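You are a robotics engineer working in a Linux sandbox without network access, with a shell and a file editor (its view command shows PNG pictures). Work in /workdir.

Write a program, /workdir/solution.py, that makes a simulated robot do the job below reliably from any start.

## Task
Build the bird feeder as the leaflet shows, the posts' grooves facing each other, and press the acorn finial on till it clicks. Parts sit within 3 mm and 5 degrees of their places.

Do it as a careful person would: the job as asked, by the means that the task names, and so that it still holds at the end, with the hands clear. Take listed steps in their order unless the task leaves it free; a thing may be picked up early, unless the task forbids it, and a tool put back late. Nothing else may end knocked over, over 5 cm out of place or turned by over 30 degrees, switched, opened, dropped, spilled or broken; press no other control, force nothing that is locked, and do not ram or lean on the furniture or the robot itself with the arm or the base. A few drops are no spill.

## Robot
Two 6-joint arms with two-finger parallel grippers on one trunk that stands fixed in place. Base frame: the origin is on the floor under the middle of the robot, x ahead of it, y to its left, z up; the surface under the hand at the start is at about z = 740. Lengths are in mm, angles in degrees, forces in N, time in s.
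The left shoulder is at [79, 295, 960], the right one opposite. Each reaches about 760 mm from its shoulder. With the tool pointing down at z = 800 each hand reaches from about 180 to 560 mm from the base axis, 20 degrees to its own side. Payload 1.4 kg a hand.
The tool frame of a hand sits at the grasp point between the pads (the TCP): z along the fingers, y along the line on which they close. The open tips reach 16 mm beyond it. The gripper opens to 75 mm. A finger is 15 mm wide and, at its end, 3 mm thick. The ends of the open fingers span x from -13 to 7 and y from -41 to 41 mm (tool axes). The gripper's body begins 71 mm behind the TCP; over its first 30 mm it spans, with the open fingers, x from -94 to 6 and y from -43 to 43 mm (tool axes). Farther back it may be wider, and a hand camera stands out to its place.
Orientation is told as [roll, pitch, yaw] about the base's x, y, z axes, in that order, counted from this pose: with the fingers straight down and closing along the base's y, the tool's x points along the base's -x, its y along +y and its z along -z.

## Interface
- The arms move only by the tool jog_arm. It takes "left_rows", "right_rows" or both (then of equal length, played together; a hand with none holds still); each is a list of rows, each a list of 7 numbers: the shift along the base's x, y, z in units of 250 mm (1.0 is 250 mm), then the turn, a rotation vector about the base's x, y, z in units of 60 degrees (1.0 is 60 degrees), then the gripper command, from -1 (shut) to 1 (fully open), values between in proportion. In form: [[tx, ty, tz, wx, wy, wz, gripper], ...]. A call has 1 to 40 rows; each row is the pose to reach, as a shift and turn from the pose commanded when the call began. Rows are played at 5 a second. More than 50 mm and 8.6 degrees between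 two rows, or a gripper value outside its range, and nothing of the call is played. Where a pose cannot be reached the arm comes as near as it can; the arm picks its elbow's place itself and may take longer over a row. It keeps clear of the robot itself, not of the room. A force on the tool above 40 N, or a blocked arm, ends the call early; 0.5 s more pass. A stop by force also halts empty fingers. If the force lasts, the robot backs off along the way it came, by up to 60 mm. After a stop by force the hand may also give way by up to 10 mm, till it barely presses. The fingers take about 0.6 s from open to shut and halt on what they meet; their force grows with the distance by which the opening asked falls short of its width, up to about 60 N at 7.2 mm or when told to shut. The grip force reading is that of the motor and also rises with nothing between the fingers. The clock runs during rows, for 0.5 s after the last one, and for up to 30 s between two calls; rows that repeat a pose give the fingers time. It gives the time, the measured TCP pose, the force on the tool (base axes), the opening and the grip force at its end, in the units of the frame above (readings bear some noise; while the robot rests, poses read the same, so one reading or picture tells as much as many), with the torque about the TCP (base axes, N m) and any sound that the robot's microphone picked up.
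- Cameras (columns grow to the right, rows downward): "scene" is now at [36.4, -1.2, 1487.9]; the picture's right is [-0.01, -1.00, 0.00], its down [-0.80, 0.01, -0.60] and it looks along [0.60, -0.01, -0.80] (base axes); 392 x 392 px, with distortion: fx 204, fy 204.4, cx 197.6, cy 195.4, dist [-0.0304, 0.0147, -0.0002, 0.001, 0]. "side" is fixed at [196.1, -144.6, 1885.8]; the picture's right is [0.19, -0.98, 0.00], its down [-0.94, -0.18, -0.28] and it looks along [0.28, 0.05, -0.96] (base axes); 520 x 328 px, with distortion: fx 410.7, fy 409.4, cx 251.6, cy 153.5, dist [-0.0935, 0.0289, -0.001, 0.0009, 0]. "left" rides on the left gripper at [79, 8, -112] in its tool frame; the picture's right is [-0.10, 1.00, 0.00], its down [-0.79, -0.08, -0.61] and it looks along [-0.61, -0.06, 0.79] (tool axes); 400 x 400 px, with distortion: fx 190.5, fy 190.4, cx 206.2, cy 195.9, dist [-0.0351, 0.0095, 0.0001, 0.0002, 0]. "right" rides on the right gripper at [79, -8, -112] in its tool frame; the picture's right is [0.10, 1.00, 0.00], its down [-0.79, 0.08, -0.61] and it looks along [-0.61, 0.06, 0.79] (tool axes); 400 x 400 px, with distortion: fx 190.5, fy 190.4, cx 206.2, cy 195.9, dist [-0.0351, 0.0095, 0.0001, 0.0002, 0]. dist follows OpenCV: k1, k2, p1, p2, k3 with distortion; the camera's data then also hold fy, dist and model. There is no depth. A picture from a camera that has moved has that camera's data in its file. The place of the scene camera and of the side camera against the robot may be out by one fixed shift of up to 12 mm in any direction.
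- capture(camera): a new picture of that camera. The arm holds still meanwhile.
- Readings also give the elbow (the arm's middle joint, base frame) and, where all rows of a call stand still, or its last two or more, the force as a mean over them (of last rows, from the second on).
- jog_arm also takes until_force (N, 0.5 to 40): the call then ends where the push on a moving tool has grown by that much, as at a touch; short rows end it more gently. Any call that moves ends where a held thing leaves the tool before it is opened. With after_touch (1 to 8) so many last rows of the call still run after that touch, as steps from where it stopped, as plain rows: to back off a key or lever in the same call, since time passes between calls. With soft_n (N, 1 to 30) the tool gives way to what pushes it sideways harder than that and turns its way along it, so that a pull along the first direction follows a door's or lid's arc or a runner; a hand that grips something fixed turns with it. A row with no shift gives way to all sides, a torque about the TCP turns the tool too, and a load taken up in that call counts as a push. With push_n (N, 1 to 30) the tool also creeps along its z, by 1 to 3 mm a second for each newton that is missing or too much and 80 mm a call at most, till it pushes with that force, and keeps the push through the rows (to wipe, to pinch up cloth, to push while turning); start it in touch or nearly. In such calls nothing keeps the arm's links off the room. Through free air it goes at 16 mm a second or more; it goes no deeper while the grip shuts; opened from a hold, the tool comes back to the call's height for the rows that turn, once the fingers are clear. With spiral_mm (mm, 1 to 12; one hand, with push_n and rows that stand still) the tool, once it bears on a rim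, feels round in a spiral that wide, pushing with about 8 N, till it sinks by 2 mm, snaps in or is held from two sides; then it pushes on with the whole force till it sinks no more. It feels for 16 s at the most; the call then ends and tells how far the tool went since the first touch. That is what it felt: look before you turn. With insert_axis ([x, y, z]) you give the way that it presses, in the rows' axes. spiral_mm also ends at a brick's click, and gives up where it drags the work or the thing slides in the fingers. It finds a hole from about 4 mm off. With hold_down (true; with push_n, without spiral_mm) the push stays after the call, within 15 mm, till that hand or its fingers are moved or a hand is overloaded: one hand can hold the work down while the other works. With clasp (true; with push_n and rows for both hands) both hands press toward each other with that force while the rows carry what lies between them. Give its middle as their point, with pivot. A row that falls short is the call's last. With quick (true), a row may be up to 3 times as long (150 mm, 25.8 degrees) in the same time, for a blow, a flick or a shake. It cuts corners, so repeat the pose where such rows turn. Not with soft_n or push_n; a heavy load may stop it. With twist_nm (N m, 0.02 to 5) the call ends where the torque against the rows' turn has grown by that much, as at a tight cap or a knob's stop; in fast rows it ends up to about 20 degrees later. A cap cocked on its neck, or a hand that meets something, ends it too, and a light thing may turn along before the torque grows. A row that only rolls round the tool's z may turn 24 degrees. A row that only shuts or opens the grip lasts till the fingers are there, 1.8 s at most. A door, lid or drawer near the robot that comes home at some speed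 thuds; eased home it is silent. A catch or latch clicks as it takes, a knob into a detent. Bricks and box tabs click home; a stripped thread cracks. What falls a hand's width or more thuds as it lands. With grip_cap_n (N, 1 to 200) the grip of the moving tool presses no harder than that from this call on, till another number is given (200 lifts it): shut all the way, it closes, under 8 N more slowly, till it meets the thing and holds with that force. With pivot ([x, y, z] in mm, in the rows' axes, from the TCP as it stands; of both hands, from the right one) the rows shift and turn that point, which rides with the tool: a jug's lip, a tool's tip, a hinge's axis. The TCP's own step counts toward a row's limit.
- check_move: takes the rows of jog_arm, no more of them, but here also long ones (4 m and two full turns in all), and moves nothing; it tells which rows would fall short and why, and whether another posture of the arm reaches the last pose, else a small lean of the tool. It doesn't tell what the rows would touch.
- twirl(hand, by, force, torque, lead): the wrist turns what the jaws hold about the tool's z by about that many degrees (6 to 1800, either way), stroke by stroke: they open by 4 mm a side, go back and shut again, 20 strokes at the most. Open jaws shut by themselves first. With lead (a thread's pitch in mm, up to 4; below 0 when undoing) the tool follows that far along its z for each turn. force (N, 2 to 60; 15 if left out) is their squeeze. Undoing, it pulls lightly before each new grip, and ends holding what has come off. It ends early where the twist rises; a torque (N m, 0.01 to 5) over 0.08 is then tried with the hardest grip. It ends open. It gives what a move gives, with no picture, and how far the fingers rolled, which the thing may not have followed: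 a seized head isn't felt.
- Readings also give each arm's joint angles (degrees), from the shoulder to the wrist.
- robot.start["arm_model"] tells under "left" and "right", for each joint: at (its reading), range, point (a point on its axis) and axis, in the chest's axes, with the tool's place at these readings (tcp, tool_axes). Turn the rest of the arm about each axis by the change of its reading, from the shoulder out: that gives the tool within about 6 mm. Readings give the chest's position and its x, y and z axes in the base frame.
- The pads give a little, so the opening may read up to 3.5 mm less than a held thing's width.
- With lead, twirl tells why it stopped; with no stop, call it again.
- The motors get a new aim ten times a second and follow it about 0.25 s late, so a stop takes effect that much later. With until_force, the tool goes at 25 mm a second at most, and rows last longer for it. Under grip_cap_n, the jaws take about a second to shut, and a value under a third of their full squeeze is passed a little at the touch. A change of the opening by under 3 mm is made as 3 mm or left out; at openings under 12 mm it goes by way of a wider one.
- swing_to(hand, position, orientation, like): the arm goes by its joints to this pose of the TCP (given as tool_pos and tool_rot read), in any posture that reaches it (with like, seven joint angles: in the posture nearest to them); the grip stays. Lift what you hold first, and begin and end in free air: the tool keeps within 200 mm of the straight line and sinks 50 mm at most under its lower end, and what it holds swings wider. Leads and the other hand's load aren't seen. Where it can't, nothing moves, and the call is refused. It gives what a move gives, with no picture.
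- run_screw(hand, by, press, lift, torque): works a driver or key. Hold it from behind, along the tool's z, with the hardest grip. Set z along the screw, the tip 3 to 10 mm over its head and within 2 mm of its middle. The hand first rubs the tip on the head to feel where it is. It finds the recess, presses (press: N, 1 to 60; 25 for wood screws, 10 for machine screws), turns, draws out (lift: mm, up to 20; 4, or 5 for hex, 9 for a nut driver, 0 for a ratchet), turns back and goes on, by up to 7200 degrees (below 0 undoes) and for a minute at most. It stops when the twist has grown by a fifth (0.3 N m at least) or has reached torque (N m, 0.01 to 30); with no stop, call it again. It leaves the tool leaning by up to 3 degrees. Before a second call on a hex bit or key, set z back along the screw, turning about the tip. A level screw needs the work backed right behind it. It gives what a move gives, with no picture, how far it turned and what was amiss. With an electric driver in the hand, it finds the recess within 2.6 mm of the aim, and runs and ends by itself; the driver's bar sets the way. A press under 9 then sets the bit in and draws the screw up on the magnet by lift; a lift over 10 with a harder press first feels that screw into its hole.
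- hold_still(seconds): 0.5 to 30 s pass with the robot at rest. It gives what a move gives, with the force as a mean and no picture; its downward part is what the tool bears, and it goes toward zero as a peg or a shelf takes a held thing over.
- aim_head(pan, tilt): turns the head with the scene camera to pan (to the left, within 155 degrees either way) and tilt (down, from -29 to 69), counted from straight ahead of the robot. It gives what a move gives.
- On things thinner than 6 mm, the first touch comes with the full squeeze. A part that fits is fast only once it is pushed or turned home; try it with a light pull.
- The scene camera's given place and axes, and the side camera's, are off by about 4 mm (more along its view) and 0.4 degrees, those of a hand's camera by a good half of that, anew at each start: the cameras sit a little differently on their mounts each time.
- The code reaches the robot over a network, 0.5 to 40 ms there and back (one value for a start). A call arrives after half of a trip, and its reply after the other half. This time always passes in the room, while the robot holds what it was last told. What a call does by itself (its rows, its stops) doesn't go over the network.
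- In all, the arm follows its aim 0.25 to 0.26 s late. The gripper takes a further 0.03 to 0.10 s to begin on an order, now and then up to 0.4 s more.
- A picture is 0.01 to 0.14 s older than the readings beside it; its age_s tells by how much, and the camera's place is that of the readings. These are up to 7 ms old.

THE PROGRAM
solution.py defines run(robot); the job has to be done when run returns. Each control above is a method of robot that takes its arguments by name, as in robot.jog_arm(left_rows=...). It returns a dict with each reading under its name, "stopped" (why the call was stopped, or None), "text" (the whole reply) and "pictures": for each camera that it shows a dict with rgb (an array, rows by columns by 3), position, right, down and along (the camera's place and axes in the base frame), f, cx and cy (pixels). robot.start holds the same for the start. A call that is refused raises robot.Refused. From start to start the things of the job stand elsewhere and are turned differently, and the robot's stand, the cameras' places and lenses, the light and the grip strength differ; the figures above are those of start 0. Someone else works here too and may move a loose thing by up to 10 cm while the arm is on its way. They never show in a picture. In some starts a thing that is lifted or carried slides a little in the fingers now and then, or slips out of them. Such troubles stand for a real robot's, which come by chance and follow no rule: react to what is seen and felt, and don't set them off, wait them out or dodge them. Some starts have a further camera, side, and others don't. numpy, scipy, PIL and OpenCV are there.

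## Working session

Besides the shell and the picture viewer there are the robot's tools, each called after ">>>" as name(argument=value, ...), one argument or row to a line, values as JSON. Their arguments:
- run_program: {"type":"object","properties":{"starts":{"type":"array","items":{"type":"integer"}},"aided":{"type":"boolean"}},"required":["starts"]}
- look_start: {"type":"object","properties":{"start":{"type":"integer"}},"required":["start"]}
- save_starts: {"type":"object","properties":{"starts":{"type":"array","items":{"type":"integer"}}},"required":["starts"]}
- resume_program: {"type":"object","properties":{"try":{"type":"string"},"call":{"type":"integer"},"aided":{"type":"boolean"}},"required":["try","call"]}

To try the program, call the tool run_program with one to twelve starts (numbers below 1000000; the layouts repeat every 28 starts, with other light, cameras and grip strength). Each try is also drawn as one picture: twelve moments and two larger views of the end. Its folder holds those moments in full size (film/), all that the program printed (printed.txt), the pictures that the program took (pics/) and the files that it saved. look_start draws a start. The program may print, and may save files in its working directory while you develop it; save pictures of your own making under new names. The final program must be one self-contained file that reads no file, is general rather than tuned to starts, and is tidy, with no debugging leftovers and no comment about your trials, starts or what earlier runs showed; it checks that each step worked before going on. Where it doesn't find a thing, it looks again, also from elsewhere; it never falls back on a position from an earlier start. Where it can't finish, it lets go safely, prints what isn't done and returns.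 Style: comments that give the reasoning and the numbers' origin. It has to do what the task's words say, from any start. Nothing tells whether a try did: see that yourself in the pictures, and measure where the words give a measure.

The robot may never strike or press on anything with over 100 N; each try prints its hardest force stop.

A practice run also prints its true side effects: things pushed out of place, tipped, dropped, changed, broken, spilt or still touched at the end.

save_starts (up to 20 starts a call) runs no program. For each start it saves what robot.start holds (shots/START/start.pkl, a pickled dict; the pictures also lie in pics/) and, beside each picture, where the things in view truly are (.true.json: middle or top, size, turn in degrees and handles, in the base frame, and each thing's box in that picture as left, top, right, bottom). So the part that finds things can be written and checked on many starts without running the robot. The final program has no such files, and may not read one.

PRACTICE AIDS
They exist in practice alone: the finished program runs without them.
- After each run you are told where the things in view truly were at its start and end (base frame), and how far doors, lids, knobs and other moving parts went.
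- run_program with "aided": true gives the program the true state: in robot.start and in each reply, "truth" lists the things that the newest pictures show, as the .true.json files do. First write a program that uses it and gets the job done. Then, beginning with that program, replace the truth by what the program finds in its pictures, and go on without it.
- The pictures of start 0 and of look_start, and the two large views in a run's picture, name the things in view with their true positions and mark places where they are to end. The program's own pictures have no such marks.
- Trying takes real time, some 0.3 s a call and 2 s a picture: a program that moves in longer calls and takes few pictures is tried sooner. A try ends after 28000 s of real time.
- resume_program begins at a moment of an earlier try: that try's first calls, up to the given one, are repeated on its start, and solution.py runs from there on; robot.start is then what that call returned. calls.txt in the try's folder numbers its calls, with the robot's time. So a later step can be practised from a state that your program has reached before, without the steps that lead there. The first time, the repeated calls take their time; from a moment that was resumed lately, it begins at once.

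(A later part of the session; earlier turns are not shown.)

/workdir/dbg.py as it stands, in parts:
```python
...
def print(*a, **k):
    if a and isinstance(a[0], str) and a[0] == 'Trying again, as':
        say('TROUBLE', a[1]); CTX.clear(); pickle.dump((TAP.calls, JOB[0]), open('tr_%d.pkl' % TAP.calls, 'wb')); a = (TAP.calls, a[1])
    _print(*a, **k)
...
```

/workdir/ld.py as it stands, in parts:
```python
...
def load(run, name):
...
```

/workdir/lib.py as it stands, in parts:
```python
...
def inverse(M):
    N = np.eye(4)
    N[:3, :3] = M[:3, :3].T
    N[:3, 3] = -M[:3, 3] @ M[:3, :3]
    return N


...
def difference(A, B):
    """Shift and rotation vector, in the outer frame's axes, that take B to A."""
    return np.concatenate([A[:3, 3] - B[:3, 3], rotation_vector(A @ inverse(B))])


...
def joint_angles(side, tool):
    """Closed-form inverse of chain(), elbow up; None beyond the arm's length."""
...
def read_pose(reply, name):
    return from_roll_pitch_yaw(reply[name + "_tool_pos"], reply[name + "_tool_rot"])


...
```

```bash
cd /workdir && cat > /tmp/c.py <<'EOF'
import pickle,sys,glob; sys.path.insert(0,'/workdir')
from lib import *
np.set_printoptions(precision=1,suppress=True,linewidth=170)
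tot=0; big=[]
for d in sorted(glob.glob('/workdir/runs/026_*')):
    C=pickle.load(open(d+'/calls.pkl','rb')); S=pickle.load(open(d+'/shots.pkl','rb')); M={}
    E=[]
    for c,(cam,p),_ in S:
        if cam=='scene': continue
        j=max(i for i in range(c) if C[i][0]=='jog_arm'); r=C[j][2]
        P=np.eye(4); P[:3,:3]=np.array([p['right'],p['down'],p['along']]).T; P[:3,3]=p['position']
        E.append((c,cam,inverse(read_pose(r,cam))@P,p.get('age_s'),joint_angles(1 if cam=='left' else -1,read_pose(r,cam))))
    for cam in ('left','right'):
        e=[x for x in E if x[1]==cam]; D=np.array([difference(x[2],e[0][2]) for x in e]); D-=np.median(D,0); tot+=len(e)
        for x,dd in zip(e,D):
            if np.linalg.norm(dd[:3])>0.8 or np.linalg.norm(dd[3:])>0.3: print(d[-7:],x[0],cam,dd,x[3],x[4])
print(tot); print({k:v for k,v in C[S[5][0]-1][2].items()}); print(p.keys())
EOF
python3 /tmp/c.py | cut -c1-600
```

```text
start21 10 left [-1.6 -0.8  0.8 -0.  -0.1 -0. ] 0.04 [ -0.4  -9.1 118.1  63.4 -13.1 -58.9]
start21 12 left [-1.9 -0.9  0.5 -0.   0.  -0. ] 0.032 [-32.9  27.1  85.   44.7 -15.1 -25.2]
start21 49 left [ 0.4  0.4 -1.  -0.   0.  -0. ] 0.044 [-31.   21.2 104.4  24.9  31.4  40.1]
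start21 61 left [-2.2 -0.3  0.9  0.  -0.  -0. ] 0.015 [-37.8  37.5  76.3  52.8 -13.6 -36.7]
start21 63 left [-2.5 -0.3  0.8  0.  -0.  -0. ] 0.019 [-37.3  37.7  78.1  50.7 -14.1 -36.5]
start21 70 left [-2.1 -0.1  0.8  0.1 -0.  -0. ] 0.018 [-36.3  34.5  80.6  51.8 -13.9 -37.3]
start21 96 left [-0.9 -0.8  0.6 -0.  -0.  -0. ] 0.032 [ -2.5  16.5  94.3  47.6 -19.9 -34.6]
start21 105 left [-2.2 -0.5  0.8 -0.  -0.  -0.1] 0.023 [-27.4  52.8  49.8  62.5 -19.9 -45.9]
start21 107 left [-2.5 -0.   0.9  0.1 -0.   0. ] 0.017 [-27.1  53.1  51.1  60.9 -20.8 -45.7]
start21 114 left [-2.3 -0.4  0.6  0.   0.  -0. ] 0.039 [-25.4  50.4  54.5  61.6 -21.  -47.5]
start21 116 left [-2.3 -0.   1.4  0.  -0.1  0. ] 0.019 [  5.7  51.4  52.1  83.3 -31.8 -98.7]
start21 118 left [-2.6  0.1  1.   0.1 -0.   0. ] 0.04 [  3.8  50.6  59.3  75.8 -31.1 -96.8]
start21 124 left [-0.1 -0.1 -1.   0.1 -0.  -0.1] 0.02 [-49.3  66.3  25.3  77.3  24.9  60.2]
start21 126 left [ 0.9  0.3 -0.6  0.   0.   0. ] 0.024 [-49.2  63.1  32.4  72.3  24.8  60.4]
start21 159 left [ 0.5  0.4 -0.6  0.   0.   0. ] 0.042 [ -8.4  -8.1 144.8  18.8  11.1  21.7]
start21 168 left [ 0.8  0.3 -0.2 -0.  -0.   0. ] 0.019 [-38.4  40.7  53.8  69.4  21.5  48.7]
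start21 190 left [-1.3 -0.1  0.7 -0.   0.  -0. ] 0.013 [-15.   18.5  97.5  30.6 -53.6 -48. ]
start21 200 left [-1.3 -0.4  1.1 -0.  -0.1 -0. ] 0.02 [-15.1  18.6  97.4  30.8 -53.6 -48.1]
start21 203 left [ 0.5  0.3 -0.6 -0.   0.  -0. ] 0.028 [  5.8 -20.3 148.1  25.3   3.9   9.5]
start21 214 left [ 0.6  0.3 -0.6 -0.   0.  -0. ] 0.032 [-38.1  41.1  51.8  70.8  21.   48.8]
start21 225 left [ 0.4  0.2 -1.2  0.   0.   0. ] 0.027 [-37.1   0.7 134.7  21.6  30.1  46.1]
start21 227 left [ 0.5  0.  -1.1 -0.   0.1 -0. ] 0.021 [-34.7   5.6 135.   15.3  29.2  43.7]
start21 234 left [-1.9 -0.4  1.  -0.1 -0.   0. ] 0.03 [-27.8  55.6  27.1  69.8 -30.  -40.4]
start21 238 left [-2.1 -0.4  0.9 -0.   0.   0. ] 0.039 [-27.6  52.9  34.9  64.9 -30.3 -40.3]
start21 251 left [ 0.6  0.3 -0.6 -0.   0.1 -0. ] 0.041 [-20.6   0.  137.2  21.2  16.3  33.1]
start21 256 left [-2.3 -0.6  0.9 -0.   0.  -0. ] 0.034 [-39.   38.7  55.   63.6 -19.1 -33.3]
start21 260 left [-2.  -0.4  1.  -0.  -0.   0. ] 0.042 [-38.5  37.4  59.3  60.3 -19.6 -33.1]
start21 332 left [-0.8 -0.3  1.1 -0.   0.   0. ] 0.045 [-10.4  11.  106.   13.  -66.9 -36. ]
start21 5 right [ 0.1 -1.4  0.1  0.  -0.1  0. ] 0.03 [-26.6  -0.6 111.5  69.2   0.3 -33.2]
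start21 17 right [ 0.8 -0.2  0.  -0.  -0.  -0. ] 0.047 [  3.1  28.3 110.7  31.7   0.8   5.6]
start21 36 right [ 0.3 -0.6 -0.5  0.1  0.   0. ] 0.015 [ 21.8  40.2  91.2  36.2  -6.9 -28.8]
start21 46 right [-0.3  0.8 -0.2  0.   0.  -0. ] 0.034 [ 20.7   2.7 138.1  15.8  19.9  39. ]
start21 73 right [-1.3  1.   0.3 -0.  -0.   0. ] 0.034 [ 16.7  29.2 101.3  38.3  60.5  80.6]
start21 75 right [-1.2  0.9  0.7 -0.  -0.1 -0. ] 0.035 [37.9 39.7 70.7 61.4 20.  69.4]
start21 77 right [-1.   1.   0.8  0.  -0.1  0. ] 0.032 [38.9 42.  72.4 57.5 20.2 68.4]
start21 166 right [-1.1  0.4  0.8  0.  -0.   0. ] 0.022 [  8.2  43.1  74.2  68.7  76.6 100.5]
start21 176 right [-1.2  1.   0.7 -0.  -0.   0. ] 0.046 [  8.2  43.2  74.2  68.4  76.6 100.3]
start21 179 right [-1.3  1.   0.5 -0.  -0.1  0. ] 0.046 [26.7 40.6 56.7 73.4 30.2 74.8]
start21 212 right [-1.5  0.5  0.7 -0.1 -0.   0. ] 0.029 [  8.1  42.6  75.1  68.5  76.3 100.5]
start21 222 right [-1.3  0.7  0.9 -0.  -0.   0. ] 0.047 [  8.2  42.8  74.8  68.7  76.4 100.7]
start21 236 right [-1.1 -0.1 -0.5 -0.1  0.  -0. ] 0.016 [ 43.9   4.5 143.7 -42.  -21.8  -2.6]
start21 246 right [-1.  -0.2 -0.3 -0.   0.   0. ] 0.028 [ 43.9   4.5 143.9 -42.  -21.8  -2.6]
start21 273 right [ 0.5  0.2  0.9  0.1  0.  -0. ] 0.047 [-23.5  27.7 122.4  34.4  -2.6  45.3]
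start21 278 right [-0.3 -1.8  0.2  0.  -0.  -0. ] 0.027 [ 28.1  35.3  72.9  70.9   7.5 -99. ]
start21 280 right [-0.2 -1.4  0.5  0.  -0.   0. ] 0.031 [ 28.4  35.4  75.1  68.7   6.2 -99.4]
start21 285 right [-0.6 -1.6  0.1  0.   0.  -0. ] 0.045 [ 27.7  35.1  71.3  72.8   6.4 -99.2]
start21 305 right [-0.4 -1.4  0.1  0.1 -0.1  0. ] 0.044 [ 26.   10.2 139.3  31.  -28.6 -86.6]
start21 307 right [-0.5 -1.4  0.3  0.   0.  -0. ] 0.028 [ 23.1  15.4 140.9  22.9 -28.3 -82.6]
start21 322 right [-0.2 -1.7  0.3 -0.  -0.1  0. ] 0.028 [  1.   26.7 125.7  31.1  26.6 -78.2]
start21 324 right [-0.1 -1.8  0.2  0.  -0.   0. ] 0.042 [  3.4  31.4 126.7  24.4  26.4 -80.2]
start21 330 right [-0.9  0.2 -0.2 -0.1  0.  -0. ] 0.033 [ 35.3   5.3 112.1  -0.5  -3.4   1.4]
start21 339 right [-1.   0.2 -0.5 -0.   0.   0. ] 0.035 [ 35.7  -2.7 123.   -3.5  -3.6   1.4]
start22 10 left [-0.5 -0.7  0.4  0.  -0.  -0. ] 0.034 [ 10.9 -13.  128.8  44.2 -23.  -46.7]
start22 38 left [-2.6 -1.1  1.5 -0.  -0.1  0. ] 0.05 [-44.4  55.2  52.9  60.6 -30.1 -73. ]
start22 40 left [-1.1 -0.8  1.  -0.   0.  -0. ] 0.05 [-52.3  56.7  61.5  44.3  -0.7   3.5]
start22 42 left [-0.6 -0.6  0.7  0.   0.   0. ] 0.048 [-52.5  60.5  58.   43.6  -0.7   4. ]
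start22 79 left [-2.8 -0.8  1.3 -0.  -0.1  0. ] 0.033 [-36.1  52.1  49.2  70.  -20.7 -72.8]
start22 81 left [-2.3 -0.9  1.6  0.  -0.1  0. ] 0.047 [-36.2  51.5  52.   67.2 -20.6 -72.4]
start22 89 left [-2.9 -1.1  0.9 -0.  -0.1  0. ] 0.043 [-34.3  49.8  53.5  68.5 -20.9 -74.4]
start22 132 left [-1.2 -0.9  0.2 -0.  -0.  -0. ] 0.028 [ -0.6  31.1  72.6  57.4 -26.9 -55. ]
start22 134 left [-2.1 -1.2  0.9  0.  -0.1  0. ] 0.044 [ -5.5  59.3  36.1  80.8 -26.1 -86.5]
start22 136 left [-2.2 -0.9  1.  -0.  -0.1  0. ] 0.047 [ -6.8  59.2  42.1  74.9 -26.5 -85.3]
start22 208 left [-0.3 -0.  -1.5 -0.   0.  -0. ] 0.035 [-56.7   9.8 113.1   0.5  30.1  21.1]
start22 218 left [-0.1  0.1 -1.3  0.   0.1 -0.1] 0.022 [-56.8   9.9 113.3   0.5  30.2  21.1]
start22 221 left [ 0.1  0.5 -1.3 -0.   0.  -0. ] 0.051 [ 12.3  -6.7 146.7  -6.5 -11.9  -9.8]
start22 223 left [ 0.2  0.6 -0.7  0.   0.   0. ] 0.048 [ 10.5   1.1 145.5 -13.2 -10.2  -8.9]
start22 228 left [-1.6 -0.9  1.1  0.  -0.1 -0. ] 0.023 [-35.8  50.6  35.9  74.7 -44.1 -67.8]
start22 233 left [-1.8 -1.1  1.4 -0.  -0.1 -0. ] 0.022 [-34.9  49.8  40.3  71.8 -44.9 -68.5]
start22 244 left [ 0.3  0.8 -1.   0.   0.   0. ] 0.029 [-29.9  -3.1 138.8   5.2  16.6  22.1]
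start22 246 left [ 0.3  0.5 -0.8  0.   0.  -0. ] 0.053 [-28.    3.5 138.   -0.9  15.2  20.4]
start22 354 left [-2.8  3.5  0.7 -0.1 -0.1 -0. ] 0.038 [ 38.8  62.3  58.9  67.8 -23.5  62.1]
start22 356 left [-2.9  3.1  0.5 -0.1  0.  -0. ] 0.049 [ 37.5  63.2  63.1  62.2 -23.6  63.4]
start22 362 left [-0.1 -0.8 -1.2  0.  -0.  -0. ] 0.046 [-43.2  19.7  93.9   0.6   6.2   4.1]
start22 366 left [-0.2 -0.5 -1.   0.1 -0.  -0. ] 0.038 [-42.7  20.7  93.5   2.3   5.4   4.5]
start22 371 left [-0.4 -0.3 -1.1  0.1 -0.  -0. ] 0.045 [-43.7  12.9 104.6  -1.2   6.6   4.5]
start22 55 right [-0.7  0.   0.5 -0.1 -0.  -0. ] 0.031 [17.7 52.7 57.2 54.8 28.5 55.4]
start22 59 right [ 0.8 -0.4 -0.4 -0.   0.  -0. ] 0.045 [ 15.9  58.2  58.7  49.5  -3.1 -22.6]
start22 66 right [ 0.9 -0.9 -0.1  0.1 -0.  -0. ] 0.043 [ 21.6  34.4  95.6  38.1  -8.6 -43.6]
start22 93 right [-0.7  0.3  0.9 -0.  -0.   0. ] 0.028 [ 14.6  22.7 116.    5.3  53.8  43.9]
start22 102 right [ 0.8 -0.8 -0.3  0.   0.  -0. ] 0.029 [ 20.2  43.6  65.6  55.3 -11.1 -42.1]
start22 104 right [ 0.5 -0.8 -0.5  0.1  0.   0. ] 0.054 [ 20.2  43.9  66.8  53.7 -10.9 -42.4]
start22 111 right [ 0.6 -0.7 -0.5  0.   0.   0. ] 0.027 [ 21.8  41.2  69.8  54.5 -11.4 -43.1]
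start22 113 right [-1.2  0.2  0.8  0.  -0.1  0. ] 0.045 [24.  59.  49.7 38.9 48.9 45.5]
start22 115 right [-0.8  0.   0.9 -0.  -0.   0. ] 0.042 [26.1 62.7 45.6 36.3 48.1 42.4]
start22 120 right [ 0.2 -0.9 -1.   0.1  0.  -0. ] 0.028 [ 37.5  42.2  77.3  23.1 -42.2 -45.4]
start22 122 right [-0.  -0.9 -0.8  0.  -0.  -0.1] 0.029 [ 37.2  42.5  78.   22.4 -41.9 -45.2]
start22 129 right [ 0.1 -0.7 -0.7  0.1  0.  -0. ] 0.032 [ 41.2  40.3  83.6  22.4 -43.9 -49.4]
start22 183 right [-0.7  0.   1.  -0.  -0.1  0. ] 0.049 [  1.8  25.3 106.9  10.3  73.   48. ]
start22 194 right [-0.8  0.2  0.8 -0.  -0.   0. ] 0.042 [  1.8  25.4 107.1  10.1  73.1  48. ]
start22 197 right [-0.9 -0.   0.3 -0.   0.   0. ] 0.043 [20.5 36.7 63.8 63.5 27.7 52.7]
start22 199 right [ 0.6 -0.6 -0.5  0.1 -0.  -0.1] 0.023 [ 39.   41.8  69.6  48.9 -26.8 -57.7]
start22 201 right [ 0.6 -0.9 -0.4 -0.   0.  -0.1] 0.023 [ 36.9  45.5  68.1  46.2 -25.9 -55.6]
start22 210 right [-0.7  0.5  0.3 -0.  -0.   0. ] 0.04 [18.7 45.1 46.  66.1 27.3 42.8]
start22 253 right [-0.6  0.   0.8 -0.  -0.   0. ] 0.043 [-12.9  30.   95.7  65.   77.2  97.2]
start22 263 right [-0.6  0.   0.9  0.1 -0.   0. ] 0.037 [-12.9  30.1  95.6  65.3  77.2  97.5]
start22 276 right [-0.6  0.1  0.8  0.   0.   0. ] 0.025 [  1.9  25.6 106.8   9.3  73.   46.9]
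start22 286 right [-0.8  0.3  0.8  0.  -0.   0. ] 0.042 [  1.9  25.7 107.2   9.1  73.3  47.1]
start22 297 right [-0.8  0.2  0.1  0.  -0.1  0. ] 0.053 [31.8 37.4 67.8 62.7 11.4 34.2]
start22 304 right [-0.9  0.   0.2 -0.1  0.  -0. ] 0.027 [30.6 35.6 70.  63.  11.8 34.8]
start22 306 right [ 0.5 -1.  -0.3  0.1  0.  -0. ] 0.024 [-17.   56.4  57.2  33.4 -10.9 -22.1]
start22 308 right [ 0.6 -1.2 -0.7  0.1 -0.  -0. ] 0.034 [-17.4  62.8  49.9  34.4 -11.1 -21.5]
start22 319 right [ 0.5 -0.8 -0.7  0.1 -0.  -0. ] 0.044 [-13.8  55.2  65.3  16.3  -8.8 -13.7]
start22 321 right [ 0.2 -0.7 -0.9  0.1  0.  -0. ] 0.051 [-14.5  61.3  57.8  16.8  -9.  -13.2]
start22 326 right [-0.7  0.3  0.6  0.1 -0.   0. ] 0.054 [18.7 24.8 83.9 39.4 36.  38.6]
start22 328 right [-0.8  0.4  0.6 -0.   0.   0. ] 0.054 [17.9 25.2 85.8 37.5 36.8 38.3]
start22 335 right [-0.4  0.4  0.6  0.  -0.1  0. ] 0.038 [14.7 22.1 86.8 42.2 38.3 42.1]
start22 364 right [-0.6  0.4  0.7  0.1  0.   0. ] 0.051 [-10.7 -12.1 127.5  13.4  67.9  33.5]
start23 12 left [-1.7  2.2  0.6 -0.1 -0.1 -0. ] 0.085 [-26.2  19.2  92.9  59.9 -26.8 -76.4]
start23 39 left [ 1.5  0.3 -1.5  0.   0.1  0. ] 0.095 [-27.4  40.2  73.4  44.3  41.8  54.1]
start23 41 left [ 0.2 -0.6 -0.6  0.   0.1  0. ] 0.111 [-14.2  44.5  63.7  48.4  10.5  14.9]
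start23 48 left [-1.8  0.9  0.5 -0.  -0.1 -0. ] 0.08 [-45.6  13.4 112.2  32.2  -8.5 -27.2]
start23 50 left [-1.6  1.1  0.2 -0.  -0.1  0. ] 0.079 [-45.1  14.4 113.5  29.8  -9.2 -27. ]
start23 57 left [-1.7  0.8  0.5 -0.  -0.1 -0.1] 0.098 [-43.3  10.1 116.3  31.9 -10.1 -28.6]
start23 82 left [-1.  -0.1  0.4  0.1 -0.  -0. ] 0.106 [  2.1  26.9  79.2  51.5 -18.  -43.2]
start23 84 left [-1.3  1.2  0.7 -0.  -0.2 -0. ] 0.103 [  3.7  56.   45.1  73.8 -32.8 -83.8]
start23 86 left [-1.5  1.5  0.6 -0.  -0.1  0. ] 0.107 [  1.8  62.   38.6  77.6 -33.2 -89.3]
start23 91 left [ 0.8 -0.5 -0.8 -0.1  0.1 -0. ] 0.105 [-60.2  41.2  71.   61.   36.4  73.2]
start23 93 left [ 1.2  0.1 -1.1  0.1  0.1  0. ] 0.083 [-59.8  41.4  72.6  58.8  35.   72.4]
start23 100 left [ 0.8 -0.5 -1.1 -0.   0.1  0. ] 0.089 [-62.8  40.2  73.2  60.9  35.1  75.5]
start23 102 left [ 0.3 -0.6 -0.7  0.   0.1 -0. ] 0.087 [ 0.5 43.  65.  52.9  3.8  1.7]
start23 109 left [-2.   0.9  0.2  0.  -0.  -0. ] 0.087 [-34.1  28.2  90.4  45.7  -9.6 -39.4]
start23 111 left [-1.8  0.7  0.1 -0.  -0.1 -0. ] 0.111 [-34.2  29.7  89.8  46.1  -9.1 -38.6]
start23 118 left [-1.8  1.2  0.2  0.1 -0.1  0.1] 0.11 [-33.   26.7  91.8  47.3  -9.  -39.6]
start23 120 left [ 0.  -0.5 -0.7  0.   0.1  0. ] 0.108 [ 7.7 41.9 67.6 51.2  1.6 -5.6]
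start23 127 left [ 1.  -0.2 -0.6  0.   0.1  0.1] 0.105 [-50.3  21.7  98.6  52.9  21.   64.2]
start23 129 left [ 0.6 -0.5 -0.6 -0.1  0.1  0. ] 0.08 [-50.7  21.6  99.9  51.5  21.7  64.8]
start23 138 left [ 0.8 -0.4 -0.7 -0.1  0.1 -0. ] 0.111 [  9.9 -11.4 143.6  14.1   7.4   3.2]
start23 140 left [ 0.9 -0.3 -0.7  0.   0.   0. ] 0.082 [ 10.4  -4.5 144.    7.    6.8   2.8]
start23 146 left [ 0.8 -0.6 -0.9  0.   0.1  0. ] 0.106 [-54.   44.8  43.7  80.7  35.   65.5]
start23 150 left [ 0.9  0.  -0.8 -0.   0.   0. ] 0.089 [-54.1  43.6  48.4  77.2  35.6  65.9]
start23 162 left [ 0.5 -0.6 -0.5  0.   0.1  0. ] 0.108 [ -0.4   4.8 122.4  34.3   8.8  14.2]
start23 164 left [ 0.7 -0.4 -0.7 -0.   0.   0. ] 0.079 [  0.3   9.1 124.3  28.1   8.7  13.7]
start23 173 left [ 1.2 -0.4 -0.5 -0.   0.   0. ] 0.085 [-43.3  22.9  79.2  69.2  19.1  57. ]
start23 184 left [ 0.6 -0.4 -0.5  0.   0.1  0. ] 0.093 [-11.9   6.4 122.4  30.2  14.3  24.1]
start23 186 left [ 0.8 -0.3 -0.8 -0.1  0.  -0. ] 0.097 [-10.8  10.8 123.2  24.8  13.9  22.8]
start23 191 left [-1.6  1.1  0.5 -0.  -0.1 -0. ] 0.091 [-36.6  32.3  63.6  63.2 -11.7 -35.6]
start23 195 left [-1.4  1.1  0.4  0.  -0.1 -0. ] 0.097 [-36.3  31.6  67.4  60.3 -12.  -35.6]
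start23 206 left [ 0.5 -0.1 -0.7 -0.   0.1  0.1] 0.102 [-18.9  17.4 107.2  40.2  14.6  31.8]
start23 208 left [ 0.5 -0.5 -0.6 -0.   0.1  0. ] 0.083 [-18.1  20.8 108.4  35.5  14.2  30.7]
start23 213 left [-1.6  1.2  0.1 -0.  -0.1  0. ] 0.084 [-49.7  24.1  75.4  62.4  -5.  -23.7]
start23 217 left [-1.7  1.   0.3  0.  -0.1 -0. ] 0.089 [-49.4  24.3  75.6  62.7  -5.3 -25.6]
start23 283 left [-0.9  2.4  0.8 -0.  -0.1 -0. ] 0.109 [-13.   63.3  44.5  70.4 -42.8 -91.1]
start23 285 left [-1.   0.7  0.5 -0.  -0.1  0. ] 0.095 [-23.3  49.2  78.4  28.6 -15.9 -37.2]
start23 287 left [-1.5  0.5  0.5 -0.  -0.1 -0. ] 0.086 [-24.   54.   74.7  27.4 -15.8 -36.6]
start23 292 left [-1.   0.   0.3  0.1 -0.  -0. ] 0.084 [-45.1  18.   79.9  52.6   4.   -0.3]
start23 294 left [-0.9  0.   0.2  0.1 -0.1 -0. ] 0.079 [-44.5  18.2  82.   50.6   3.6  -0.4]
start23 299 left [-0.8 -0.   0.2 -0.  -0.1 -0. ] 0.083 [-44.8  13.   89.4  48.4   3.7  -0.3]
start23 313 left [-0.3  0.8  0.8  0.  -0.1 -0. ] 0.101 [ -0.5 -38.4 117.   61.4 -47.2 -45.4]
start23 326 left [-0.8  0.   0.4  0.  -0.  -0.1] 0.083 [-45.3  13.8  82.8  54.3   3.8  -0.5]
start23 328 left [-1.  -0.   0.2  0.  -0.  -0.1] 0.105 [-44.8  15.9  85.2  49.    3.7  -0.4]
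start23 337 left [-1.1  0.3  0.   0.   0.  -0. ] 0.088 [-45.1  13.6  83.4  53.7   3.8   0.1]
start23 7 right [-0.   1.1  0.3 -0.1  0.   0. ] 0.104 [22.7 23.  89.8 62.6 30.8 74.2]
start23 15 right [-0.1  1.  -0.1 -0.1  0.   0. ] 0.088 [16.6 59.9 45.1 62.4 28.2 58.6]
start23 60 right [-0.   1.  -0.1 -0.   0.   0.1] 0.106 [ 39.    2.1 130.1  12.9  29.4  29.9]
start23 62 right [ 0.1  1.5  0.4 -0.2 -0.1  0. ] 0.102 [49.3 31.2 84.8 58.7 15.3 58.3]
start23 64 right [-0.1  1.4  0.3 -0.1 -0.   0. ] 0.103 [50.3 33.3 87.4 53.7 14.9 57.4]
start23 69 right [ 0.6 -0.5  0.1 -0.  -0.  -0. ] 0.095 [ 33.9  43.7  65.4  58.5  -1.9 -15.4]
start23 148 right [-0.6  1.4 -0.2  0.  -0.   0.1] 0.09 [ -1.2   4.8 133.2  13.1  74.3  56.6]
start23 159 right [-1.   0.7 -0.1 -0.1  0.1  0.1] 0.105 [ -1.1   4.6 133.6  12.6  74.4  56.3]
start23 171 right [-0.9  1.2  0.2 -0.1 -0.   0.1] 0.079 [ 14.3  19.8 112.1  32.8  76.   70.6]
start23 181 right [-1.   1.2 -0.1  0.   0.   0.1] 0.076 [ 14.4  20.1 112.   33.2  76.1  70.9]
start23 215 right [-0.7  0.9 -0.4 -0.1  0.1  0.1] 0.079 [  3.2 -15.7 130.9  45.   59.   62.6]
start23 225 right [-0.4  0.7 -0.2 -0.  -0.   0.1] 0.092 [  3.4 -15.9 131.   45.   59.   62.6]
< truncated lines 164-422 >
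...42.  -0.9 12.8]
start30 93 left [-0.8  0.5  0.  -0.   0.   0.1] 0.07 [ 9.1 20.8 98.2 47.  -2.8  3.9]
start30 95 left [-1.   0.4  0.2 -0.   0.1  0. ] 0.07 [  9.1  23.7 101.1  41.3  -2.4   3.7]
start30 102 left [-1.1  0.3  0.2 -0.1 -0.  -0. ] 0.082 [-48.2  24.7  94.4  54.5   6.4  78.6]
start30 104 left [-1.9  0.2  0.4 -0.1  0.   0. ] 0.098 [-48.1  24.5  96.6  51.8   6.4  78.6]
start30 111 left [-1.3  0.2  0.4 -0.1 -0.  -0. ] 0.077 [-49.4  23.1  95.7  54.5   6.4  79.8]
start30 113 left [ 0.6  0.4 -0.4 -0.   0.   0. ] 0.097 [ 27.6 -22.1 148.5  22.8 -26.  -34.3]
start30 120 left [-1.   0.2  0.4 -0.1 -0.   0. ] 0.075 [-52.6  50.9  31.7  81.8  31.2  80.5]
start30 124 left [-0.8  0.2  0.3 -0.1 -0.   0. ] 0.078 [-51.6  49.8  35.7  82.3  29.8  79.8]
start30 135 left [-0.6  0.5  0.4 -0.   0.   0.1] 0.088 [ -2.1   6.9 120.1  53.9  -1.4 -10.3]
start30 143 left [ 0.1 -2.5  0.2  0.  -0.2  0. ] 0.07 [-51.6  21.5  78.9  74.2   2.3 -98.2]
start30 147 left [ 0.3 -2.7 -0.   0.1 -0.1 -0. ] 0.099 [-51.3  21.5  77.6  75.6   2.1 -97.7]
start30 158 left [ 1.1 -1.2 -0.5  0.1 -0.1 -0. ] 0.092 [-26.7  10.  100.2  56.  -31.1 -66.6]
start30 168 left [ 1.   0.1 -0.4  0.1 -0.  -0.1] 0.084 [-39.3  39.1  49.8  72.4  -8.8 -19.5]
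start30 172 left [ 0.9 -0.3 -0.7  0.   0.  -0. ] 0.1 [-38.8  37.8  55.4  68.7  -9.3 -19.5]
start30 195 left [ 0.9 -0.1 -0.4  0.1  0.  -0. ] 0.095 [-51.6  30.7  65.4  65.5  -5.9  -7.1]
start30 278 left [ 1.1 -1.4 -1.5  0.1 -0.  -0.1] 0.083 [-14.6  52.7  63.4  53.8 -47.5 -78.9]
start30 280 left [ 1.1 -0.7 -1.1  0.1 -0.  -0.1] 0.099 [-18.6  50.1  79.2  29.3 -39.6 -59.2]
start30 282 left [ 1.  -0.8 -1.1  0.  -0.  -0.1] 0.086 [-20.4  53.1  78.3  25.9 -39.3 -57.1]
start30 288 left [-0.5 -2.7  0.3 -0.  -0.2  0.1] 0.085 [ -66.    18.8   94.    50.1   43.5 -103.8]
start30 292 left [-0.9 -2.5 -0.3  0.  -0.2  0. ] 0.077 [ -66.1   18.6   95.2   48.3   42.8 -104.3]
start30 298 left [-0.7 -2.5  0.2 -0.  -0.2  0. ] 0.086 [-71.2  18.8  94.   54.8  44.3 -96.4]
start30 7 right [-0.1 -0.8 -0.4 -0.  -0.1  0.1] 0.082 [21.7 15.1 96.5 58.2 28.5 76.2]
start30 122 right [-0.1 -0.8  0.6 -0.  -0.1  0. ] 0.08 [ -9.3   3.1 111.7  60.4  59.4  87.7]
start30 145 right [ 0.1 -1.1  0.2  0.  -0.1  0.1] 0.074 [ 10.4  12.3 102.3  61.   59.7  88.2]
start30 155 right [ 0.4 -0.8  0.5 -0.  -0.2  0.1] 0.099 [ 10.4  12.4 102.4  61.   59.7  88.2]
start30 170 right [ 0.4 -0.3  0.8  0.  -0.   0.1] 0.076 [ 45.  -32.9 145.7   4.   -4.9  -4. ]
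start30 192 right [ 0.2 -0.5  0.8  0.  -0.1  0.1] 0.098 [ -2.1 -19.1 131.5  50.4  58.6  74.1]
start30 203 right [ 0.1 -0.4  0.7 -0.  -0.   0. ] 0.085 [ -2.  -19.1 131.6  50.4  58.7  74.1]
start30 206 right [ 0.6  0.8 -0.2  0.   0.  -0. ] 0.081 [ -4.5  21.  123.   32.4  -0.4  -9.8]
start30 217 right [ 0.8  0.6 -0.5  0.1  0.  -0.1] 0.076 [  4.4  -7.9 143.   27.3 -27.3 -61.7]
start30 224 right [ 0.8  0.8 -0.1  0.1  0.1 -0. ] 0.098 [ -7.  -13.6 143.7  37.4 -12.3 -52.9]
start30 226 right [ 0.1 -0.8 -0.4 -0.1 -0.1 -0. ] 0.071 [-10.2   8.8 138.1  29.3   9.4  85.8]
start30 290 right [-0.2 -0.4  0.8  0.1 -0.   0. ] 0.066 [ -6.8  -9.5 120.   54.9  74.3  77.8]
start31 22 left [-0.9 -1.6  1.   0.  -0.   0.1] 0.101 [-32.7  29.6  97.8  39.3 -28.1 -63.6]
start31 70 left [-0.3 -1.3  0.4 -0.  -0.   0. ] 0.107 [-38.5  38.1  74.6  51.2 -13.3 -38.1]
start31 72 left [-0.6 -1.8  0.7 -0.1  0.1 -0. ] 0.114 [-37.8  38.6  76.1  49.2 -14.3 -38.3]
start31 79 left [-0.6 -1.6  0.5 -0.1  0.1  0. ] 0.095 [-36.7  35.4  79.1  50.  -14.  -39.3]
start31 105 left [-0.3 -1.3  0.2 -0.   0.1  0. ] 0.09 [ -1.1  38.7  60.1  63.4 -26.  -54.3]
start31 114 left [-0.5 -1.5  0.2  0.   0.   0. ] 0.114 [-27.6  51.4  53.7  54.4 -23.4 -46.8]
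start31 116 left [-0.7 -1.2  0.3 -0.   0.1  0. ] 0.094 [-27.2  51.5  55.8  52.4 -23.7 -46.5]
start31 123 left [-0.3 -1.6  0.2 -0.1 -0.   0. ] 0.089 [-25.2  47.7  60.9  52.  -24.1 -48.7]
start31 134 left [-0.1  0.8  0.3  0.  -0.  -0. ] 0.1 [-42.6  37.9  77.8  48.8  19.1  52.1]
start31 141 left [ 0.3  0.9 -0.1  0.   0.1 -0. ] 0.112 [-44.9  35.1  80.4  50.   19.6  54. ]
start31 176 left [ 0.2  0.9 -0.   0.  -0.   0. ] 0.095 [-44.7  34.1  82.7  44.2  24.1  52.6]
start31 185 left [ 0.1  0.9  0.2 -0.  -0.   0. ] 0.1 [-46.2  32.3  84.7  45.9  22.9  54.4]
start31 188 left [ 0.2  0.4 -1.   0.1 -0.  -0. ] 0.087 [ -7.7  -0.6 151.8 -26.6   1.9   2.5]
start31 190 left [ 0.   0.9 -1.1  0.  -0.   0. ] 0.085 [ -7.2   8.4 148.  -31.4   2.1   1.9]
start31 196 left [-0.2  0.9 -0.5  0.   0.  -0. ] 0.084 [-51.   54.8  35.6  55.3  45.8  48.4]
start31 200 left [ 0.1  0.6 -0.8  0.1 -0.  -0. ] 0.113 [-50.6  53.1  41.2  51.3  45.5  48.5]
start31 212 left [-1.   1.8  0.7  0.1 -0.  -0. ] 0.087 [-18.6  31.9  90.   65.9  43.9 103.6]
start31 226 left [ 0.   1.1  0.2  0.  -0.   0. ] 0.09 [-39.   41.   52.4  65.7  22.   47.3]
start31 247 left [-0.4 -1.6 -0.  -0.  -0.   0. ] 0.087 [-28.1  50.   40.   56.4 -34.  -40.2]
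start31 251 left [-0.7 -1.6 -0.2 -0.   0.  -0. ] 0.114 [-27.3  48.6  45.5  52.5 -35.  -40.8]
start31 270 left [-0.4 -1.5  0.6 -0.  -0.  -0. ] 0.107 [-40.2  40.3  51.7  62.8 -19.2 -34.2]
start31 274 left [-0.3 -1.5  0.6 -0.  -0.   0. ] 0.091 [-39.4  39.   56.7  58.8 -19.9 -34.4]
start31 347 left [-0.5 -1.7 -0.2  0.1 -0.  -0. ] 0.104 [-12.4  10.8 107.1   6.2 -63.6 -31. ]
start31 15 right [-1.  -0.6  0.4 -0.   0.1  0. ] 0.097 [ 30.4  16.2 115.5  36.9  28.   65.7]
start31 27 right [-0.8 -0.5  0.5  0.   0.  -0. ] 0.089 [34.7 40.3 78.2 58.9 30.1 83.5]
start31 57 right [ 0.7 -0.6 -0.7 -0.   0.   0. ] 0.096 [ -1.6  21.5 114.4  20.2 -18.  -35.5]
start31 82 right [-0.6 -0.5  1.   0.1 -0.  -0.1] 0.115 [15.2 32.6 95.6 44.3 59.9 79.4]
start31 84 right [-1.1 -0.6  0.5 -0.   0.   0. ] 0.114 [35.9 40.7 69.5 61.3 19.3 62.4]
start31 86 right [-0.8 -0.5  0.3  0.   0.   0. ] 0.106 [37.2 42.9 71.3 56.8 18.8 61.2]
start31 144 right [-0.8 -0.3  0.8  0.1  0.  -0. ] 0.098 [15.4 32.7 95.6 43.7 59.9 78.8]
start31 153 right [-0.8 -0.5  0.1 -0.   0.   0. ] 0.083 [27.7 36.8 76.4 63.  14.3 71.2]
start31 155 right [-1.1 -0.5  0.4 -0.   0.1  0. ] 0.104 [27.5 37.  77.6 61.3 14.6 71.8]
start31 162 right [-1.1 -0.5  0.1 -0.1  0.1 -0. ] 0.114 [26.4 36.3 76.8 63.8 14.5 72.9]
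start31 198 right [-0.5 -0.2  1.   0.   0.  -0.1] 0.097 [-15.6  35.1  89.   77.2  74.2 111.1]
start31 209 right [-0.4 -0.2  0.8  0.1 -0.  -0.1] 0.111 [-15.5  35.3  88.9  77.3  74.2 111.1]
start31 224 right [-0.6 -0.1  0.9  0.   0.1 -0.1] 0.095 [  8.8  18.4 121.   -8.8  66.7  36.5]
start31 234 right [-0.8 -0.2  1.  -0.   0.  -0.1] 0.091 [  8.9  18.4 120.9  -8.7  66.8  36.5]
start32 12 left [ 0.9 -0.1 -0.6  0.1 -0.  -0. ] 0.037 [-28.8  22.   89.8  48.1 -22.8 -50.3]
start32 57 left [-1.6 -0.1  0.6 -0.1  0.   0. ] 0.042 [-4.7 46.4 61.5 46.9  7.1 12. ]
start32 59 left [-1.3  0.   0.4 -0.1  0.   0. ] 0.05 [-3.9 51.  59.  45.1  6.4 11.5]
start32 64 left [ 0.6 -0.4 -0.7  0.1 -0.  -0. ] 0.052 [-38.1  31.8  85.7  45.9 -19.3 -52.9]
start32 66 left [ 1.1 -0.9 -0.5  0.1  0.  -0.1] 0.042 [-37.9  32.4  86.   45.5 -19.3 -53.1]
start32 75 left [ 1.1 -1.  -0.3  0.  -0.  -0.1] 0.046 [-36.1  29.9  87.   48.2 -19.4 -54.9]
start32 99 left [ 0.6 -0.1 -0.9  0.   0.  -0.1] 0.041 [ 10.1  39.3  87.3  21.6 -54.2 -56.2]
start32 101 left [-1.3  0.1  0.6 -0.1  0.   0. ] 0.027 [-11.8  47.6  61.1  43.   11.6  17.8]
start32 103 left [-1.2  0.2  0.8 -0.1  0.   0. ] 0.049 [-10.9  52.5  57.4  41.9  11.4  17.2]
start32 109 left [ 1.  -0.6 -0.5  0.  -0.  -0.1] 0.049 [-29.6  53.2  49.6  61.4 -25.6 -61. ]
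start32 111 left [ 1.1 -0.7 -0.3  0.1 -0.  -0. ] 0.035 [-29.3  53.1  51.9  59.2 -26.4 -60.5]
start32 118 left [ 1.1 -0.6 -0.1  0.1 -0.  -0.1] 0.049 [-27.   49.6  56.9  59.2 -26.6 -63.2]
start32 120 left [ 0.5 -0.6 -1.3 -0.  -0.  -0.1] 0.031 [  1.9  67.5  37.4  58.9 -58.6 -73.8]
start32 124 left [ 0.6 -0.6 -1.2  0.  -0.  -0.1] 0.03 [ -0.9  67.4  39.9  51.8 -57.4 -69.5]
start32 129 left [-0.7  0.1  0.7 -0.   0.   0. ] 0.041 [-62.   34.7  96.6   7.5  49.2  39.1]
start32 140 left [-1.   0.2  0.7 -0.  -0.   0.1] 0.034 [-26.1  49.8  63.2  28.   25.9  26.9]
start32 142 left [-1.  -0.   0.7 -0.   0.   0.1] 0.053 [-24.8  54.6  59.4  26.5  25.1  25.6]
start32 147 left [-0.6  0.4  0.6  0.  -0.   0. ] 0.04 [-49.7  20.1 109.3  16.1  32.   36.3]
start32 149 left [-0.9  0.   0.4 -0.1  0.   0. ] 0.04 [-49.4  21.  110.7  13.8  31.3  37. ]
start32 167 left [ 1.1 -0.5 -1.   0.1 -0.  -0. ] 0.047 [-30.4  52.3  34.6  65.9 -37.9 -53.8]
start32 171 left [ 1.  -0.7 -1.1  0.  -0.  -0.1] 0.046 [-29.9  51.6  38.6  62.9 -38.7 -53.8]
start32 191 left [ 0.9 -0.9 -1.1 -0.  -0.  -0.1] 0.044 [-30.3  53.3  32.1  67.2 -38.4 -54. ]
start32 195 left [ 1.  -0.6 -1.1 -0.   0.  -0.1] 0.024 [-30.   52.3  35.9  64.6 -39.2 -53.9]
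start32 206 left [-1.1  0.5  0.4  0.   0.1  0. ] 0.043 [ -5.6  -6.1 135.   25.   -2.1  -6.2]
start32 208 left [-1.   0.5  0.5 -0.1 -0.   0. ] 0.055 [ -5.9  -0.2 136.4  17.9  -1.7  -6.4]
start32 213 left [ 0.8 -0.9 -0.6  0.1 -0.1 -0. ] 0.046 [-42.9  39.3  52.5  69.8 -18.4 -48.2]
start32 217 left [ 0.8 -0.4 -0.4  0.1 -0.  -0. ] 0.054 [-42.5  39.1  52.5  70.3 -18.6 -48.5]
start32 241 left [ 0.5 -0.7 -2.3  0.   0.  -0.1] 0.027 [-18.   33.8  92.5  23.6 -73.  -62.4]
start32 251 left [ 0.4 -0.9 -2.  -0.1 -0.  -0.1] 0.025 [-18.   34.   92.3  24.3 -73.  -62.9]
start32 254 left [-0.9  0.5  0.2 -0.   0.   0. ] 0.055 [-19.4  -5.8 134.4  25.3   3.9   6.1]
start32 257 left [-1.   0.7  0.4  0.   0.   0. ] 0.047 [-19.    0.7 135.   18.6   3.9   5.7]
start32 262 left [-1.1  0.2  0.5 -0.1 -0.  -0. ] 0.026 [-39.8  38.7  53.3  66.9  15.4  33.3]
start32 266 left [-0.9  0.3  0.5 -0.1 -0.   0. ] 0.051 [-39.3  38.2  55.9  64.8  14.8  33.1]
start32 7 right [ 0.1 -1.1 -0.   0.  -0.1  0. ] 0.033 [17.8 19.2 93.7 54.1 25.4 60.6]
start32 15 right [ 0.1 -0.9 -0.  -0.  -0.1 -0. ] 0.032 [ 7.7 63.  38.1 61.7 22.8 50.2]
start32 78 right [ 0.1 -1.4  0.4  0.  -0.2 -0. ] 0.041 [ 18.   29.8 102.4  35.9  59.1  76.7]
start32 80 right [ 0.3 -1.3 -0.2 -0.  -0.1 -0.1] 0.03 [39.3 36.5 77.4 53.9 15.5 49.6]
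start32 82 right [ 0.3 -1.1 -0.3 -0.  -0.1 -0. ] 0.044 [40.2 39.  78.5 50.1 15.3 48.6]
start32 169 right [ 0.5  0.2  0.7  0.1 -0.   0.1] 0.034 [ 55.9  10.6 135.1 -28.8 -52.4 -18.5]
start32 264 right [ 0.4 -0.9  0.4  0.  -0.1  0.1] 0.046 [  8.8  15.6 124.3  -7.3  67.1  40.8]
start32 274 right [ 0.3 -1.2  0.3  0.  -0.1  0. ] 0.031 [  8.9  15.7 124.5  -7.6  67.1  40.7]
start54 36 left [-1.3  0.4  0.6 -0.  -0.   0. ] 0.031 [-38.4   0.5 131.5   8.7  25.5  27.2]
start54 38 left [-2.7 -1.5  1.2 -0.  -0.  -0. ] 0.051 [-36.6  40.3  72.9  76.6  33.  107.6]
start54 40 left [-2.5 -1.   1.3  0.  -0.1  0. ] 0.037 [-34.7  40.7  77.2  71.3  33.3 104.8]
start54 45 left [ 0.4  0.1 -0.7  0.1  0.1  0. ] 0.027 [-36.1  62.4  33.4  53.9 -20.1 -33.4]
start54 59 left [ 0.7 -1.1 -0.9  0.   0.1  0. ] 0.046 [  -5.4   40.8   72.5   77.5  -34.3 -110.4]
start54 61 left [ 0.5 -1.3 -1.1  0.1  0.  -0. ] 0.032 [  -7.4   40.    79.1   69.7  -34.6 -107.9]
start54 66 left [-2.2  0.4  0.7 -0.1  0.   0. ] 0.025 [-55.   63.5  30.3  73.2  32.7  66.7]
start54 68 left [-1.9  0.4  1.1 -0.  -0.   0. ] 0.045 [-54.6  65.3  29.   73.8  31.8  67. ]
start54 77 left [-1.9 -0.   1.  -0.1 -0.1 -0. ] 0.051 [-57.6  62.8  33.1  74.9  32.9  69.7]
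start54 79 left [-1.1  0.7  0.2  0.  -0.   0.1] 0.047 [ -7.6  22.4  97.7  39.9  -4.9 -13.8]
start54 81 left [-1.   0.7  0.4  0.  -0.   0. ] 0.041 [ -8.1  25.9  99.1  34.9  -4.4 -13.6]
start54 99 left [-1.2  0.6  0.6 -0.1  0.  -0. ] 0.046 [  0.   31.6  83.7  50.6  -5.9 -21.9]
start54 101 left [-1.2  0.8  0.5 -0.1  0.  -0. ] 0.049 [ -0.8  33.9  85.5  46.2  -5.4 -21.6]
start54 106 left [-2.6  0.1  0.7 -0.  -0.   0. ] 0.039 [-44.1  40.1  71.   61.2  12.6  58.6]
start54 108 left [-2.2  0.2  0.8 -0.1 -0.1  0. ] 0.049 [-43.3  40.3  72.2  59.2  11.8  58.2]
start54 115 left [-2.2  0.   0.7 -0.  -0.1 -0. ] 0.032 [-44.6  38.3  72.9  60.8  12.1  59.3]
start54 117 left [-2.   0.5  0.8  0.  -0.1  0.1] 0.021 [-13.8 -23.1 146.2  32.2   5.7  17.2]
start54 119 left [-2.   0.3  0.8 -0.1 -0.   0. ] 0.031 [-13.8 -16.7 148.9  23.2   6.3  17.3]
start54 145 left [ 0.3 -0.4 -0.7 -0.   0.1 -0. ] 0.022 [-41.9  32.   91.9  25.1 -18.  -27.8]
start54 170 left [-1.9  0.1  0.8 -0.  -0.  -0. ] 0.033 [  2.1 -20.3 143.9  35.4   1.2   2.1]
start54 172 left [-2.   0.3  0.7 -0.1 -0.1  0. ] 0.05 [  2.  -15.3 146.6  27.5   1.8   2.1]
start54 206 left [ 0.2 -0.2 -1.6  0.1  0.  -0. ] 0.047 [ -4.5   4.5 112.5  38.  -58.  -63.8]
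start54 216 left [ 0.2 -0.3 -1.4  0.1 -0.  -0. ] 0.029 [ -4.5   4.5 112.6  38.1 -58.1 -63.9]
start54 234 left [-0.2 -0.6 -1.7  0.   0.1 -0. ] 0.051 [-20.8  20.9 120.8 -26.4 -56.8 -23.8]
start54 245 left [ 0.  -0.4 -1.8  0.   0.  -0. ] 0.03 [-20.9  21.  120.9 -26.4 -56.8 -23.9]
start54 291 left [ 0.7 -1.4 -0.7  0.1  0.1 -0. ] 0.036 [-61.6  56.1  44.   61.8 -26.4 -56.1]
start54 293 left [ 0.6 -0.4 -0.6 -0.   0.   0. ] 0.032 [-68.7  56.4  64.5  28.5  -9.4 -17.8]
start54 295 left [ 0.7 -0.4 -0.6  0.  -0.  -0.1] 0.046 [-69.1  62.1  58.7  28.2  -9.8 -17.8]
start54 312 left [-0.5  0.7  0.1  0.  -0.   0. ] 0.034 [-42.1  29.3  69.4  48.7   0.7  -1.5]
start54 344 left [-0.4  0.2 -1.5  0.   0.1 -0. ] 0.051 [-17.3 -21.9 139.9  -9.4 -41.8 -14.6]
start54 5 right [ 0.8  1.   0.  -0.   0.   0. ] 0.051 [-13.5 -14.9 124.7  59.8 -10.7 -45.6]
start54 138 right [ 0.1 -0.3  0.8 -0.   0.   0. ] 0.031 [ 31.5 -48.2 151.5  14.8   6.8   3.3]
start54 154 right [ 0.6  0.2  0.6  0.1 -0.   0. ] 0.019 [ 46.4   0.1 149.3 -45.3 -26.3  -8.6]
start54 164 right [0.2 0.1 0.9 0.  0.  0. ] 0.045 [ 46.6   0.1 149.5 -45.5 -26.4  -8.7]
start54 248 right [ 1.2  1.2 -0.7  0.   0.1  0. ] 0.037 [-24.7  17.7 127.1  29.7  -5.  -58.8]
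start54 250 right [ 1.2  1.2 -0.4 -0.   0.  -0. ] 0.044 [-24.9  22.2 128.6  23.4  -5.2 -58.2]
start54 256 right [ 0.7 -1.2 -0.3  0.  -0.1 -0.1] 0.03 [40.  34.8 71.9 69.2  3.8 66.5]
start54 258 right [ 0.8 -1.2 -0.4  0.   0.  -0.1] 0.036 [39.5 34.9 73.8 67.4  4.2 66.9]
start54 263 right [ 0.7 -1.2 -0.5  0.  -0.1 -0.1] 0.023 [38.9 35.4 69.2 73.   4.1 67.6]
start54 265 right [ 0.7  1.1 -0.6  0.   0.1  0. ] 0.049 [-10.9  31.9  93.1  36.7 -14.3 -43.3]
start54 267 right [ 0.4  1.  -0.6  0.1  0.1 -0. ] 0.025 [-11.7  35.5  93.1  33.2 -14.4 -42.6]
start54 315 right [ 0.2 -1.  -0.2  0.  -0.1 -0. ] 0.038 [ 3.2 27.9 99.9 42.7 28.3 74.1]
start54 317 right [ 0.8  0.8 -0.5 -0.   0.  -0.1] 0.051 [  4.3  58.2  61.5  68.   10.  -43.7]
start54 319 right [ 0.5  1.4 -0.4 -0.  -0.  -0. ] 0.044 [  5.   58.7  66.8  62.2  10.  -44.4]
start54 327 right [ 0.1 -0.8 -0.8  0.  -0.1 -0. ] 0.027 [ -8.5  30.9 126.2  26.9 -15.6  66.3]
start54 331 right [ 0.2 -0.7 -0.9 -0.1 -0.1 -0.1] 0.04 [ -2.6  27.2 118.3  41.3 -14.6  59.3]
start54 334 right [ 2.1  0.7 -0.2  0.   0.   0. ] 0.026 [-49.2  24.9 128.4  32.6  22.8 -71.2]
start54 336 right [ 1.8  0.6 -0.2 -0.   0.   0. ] 0.026 [-47.   29.  130.3  25.5  22.8 -73. ]
start54 351 right [ 0.3 -0.7  0.7  0.  -0.1  0. ] 0.022 [ 32.7  -9.5 126.7  -0.9   1.   -2.5]
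1166
{'stopped': None, 'text': 'taken', 'taken': ''}
dict_keys(['position', 'right', 'down', 'along', 'f', 'cx', 'cy', 'fy', 'dist', 'model', 'age_s', 'rgb'])
```

```bash
cd /workdir && sed -i 's/>0.8 or np.linalg.norm(dd\[3:\])>0.3/>5 or np.linalg.norm(dd[3:])>0.45/; s/^print(tot).*/print(tot)/' /tmp/c.py && python3 /tmp/c.py | cut -c1-200 | head -20; python3 - <<'EOF'
import pickle
S=pickle.load(open('/workdir/runs/026_start27/shots.pkl','rb'))
C=pickle.load(open('/workdir/runs/026_start27/calls.pkl','rb'))
for n in (58,61,64): print(S[n][0],{k:v for k,v in S[n][1][1].items() if k in('position','along','age_s')})
for i in (206,213,220): print(C[i-1][2]['t']-C[i-2][2]['t'],len(C[i-1][1]['right_rows']))
EOF
```

```text
1166
207 {'position': array([507.5,  -8.6, 941.7]), 'along': array([-0.1904,  0.9764, -0.1019]), 'age_s': 0.028}
214 {'position': array([504.2,  -7. , 937.3]), 'along': array([-0.1869,  0.9764, -0.1078]), 'age_s': 0.053}
221 {'position': array([502.1,  -8.9, 938.2]), 'along': array([-0.1861,  0.9768, -0.1058]), 'age_s': 0.028}
6.900000000000034 31
6.899999999999977 31
6.899999999999977 31
```

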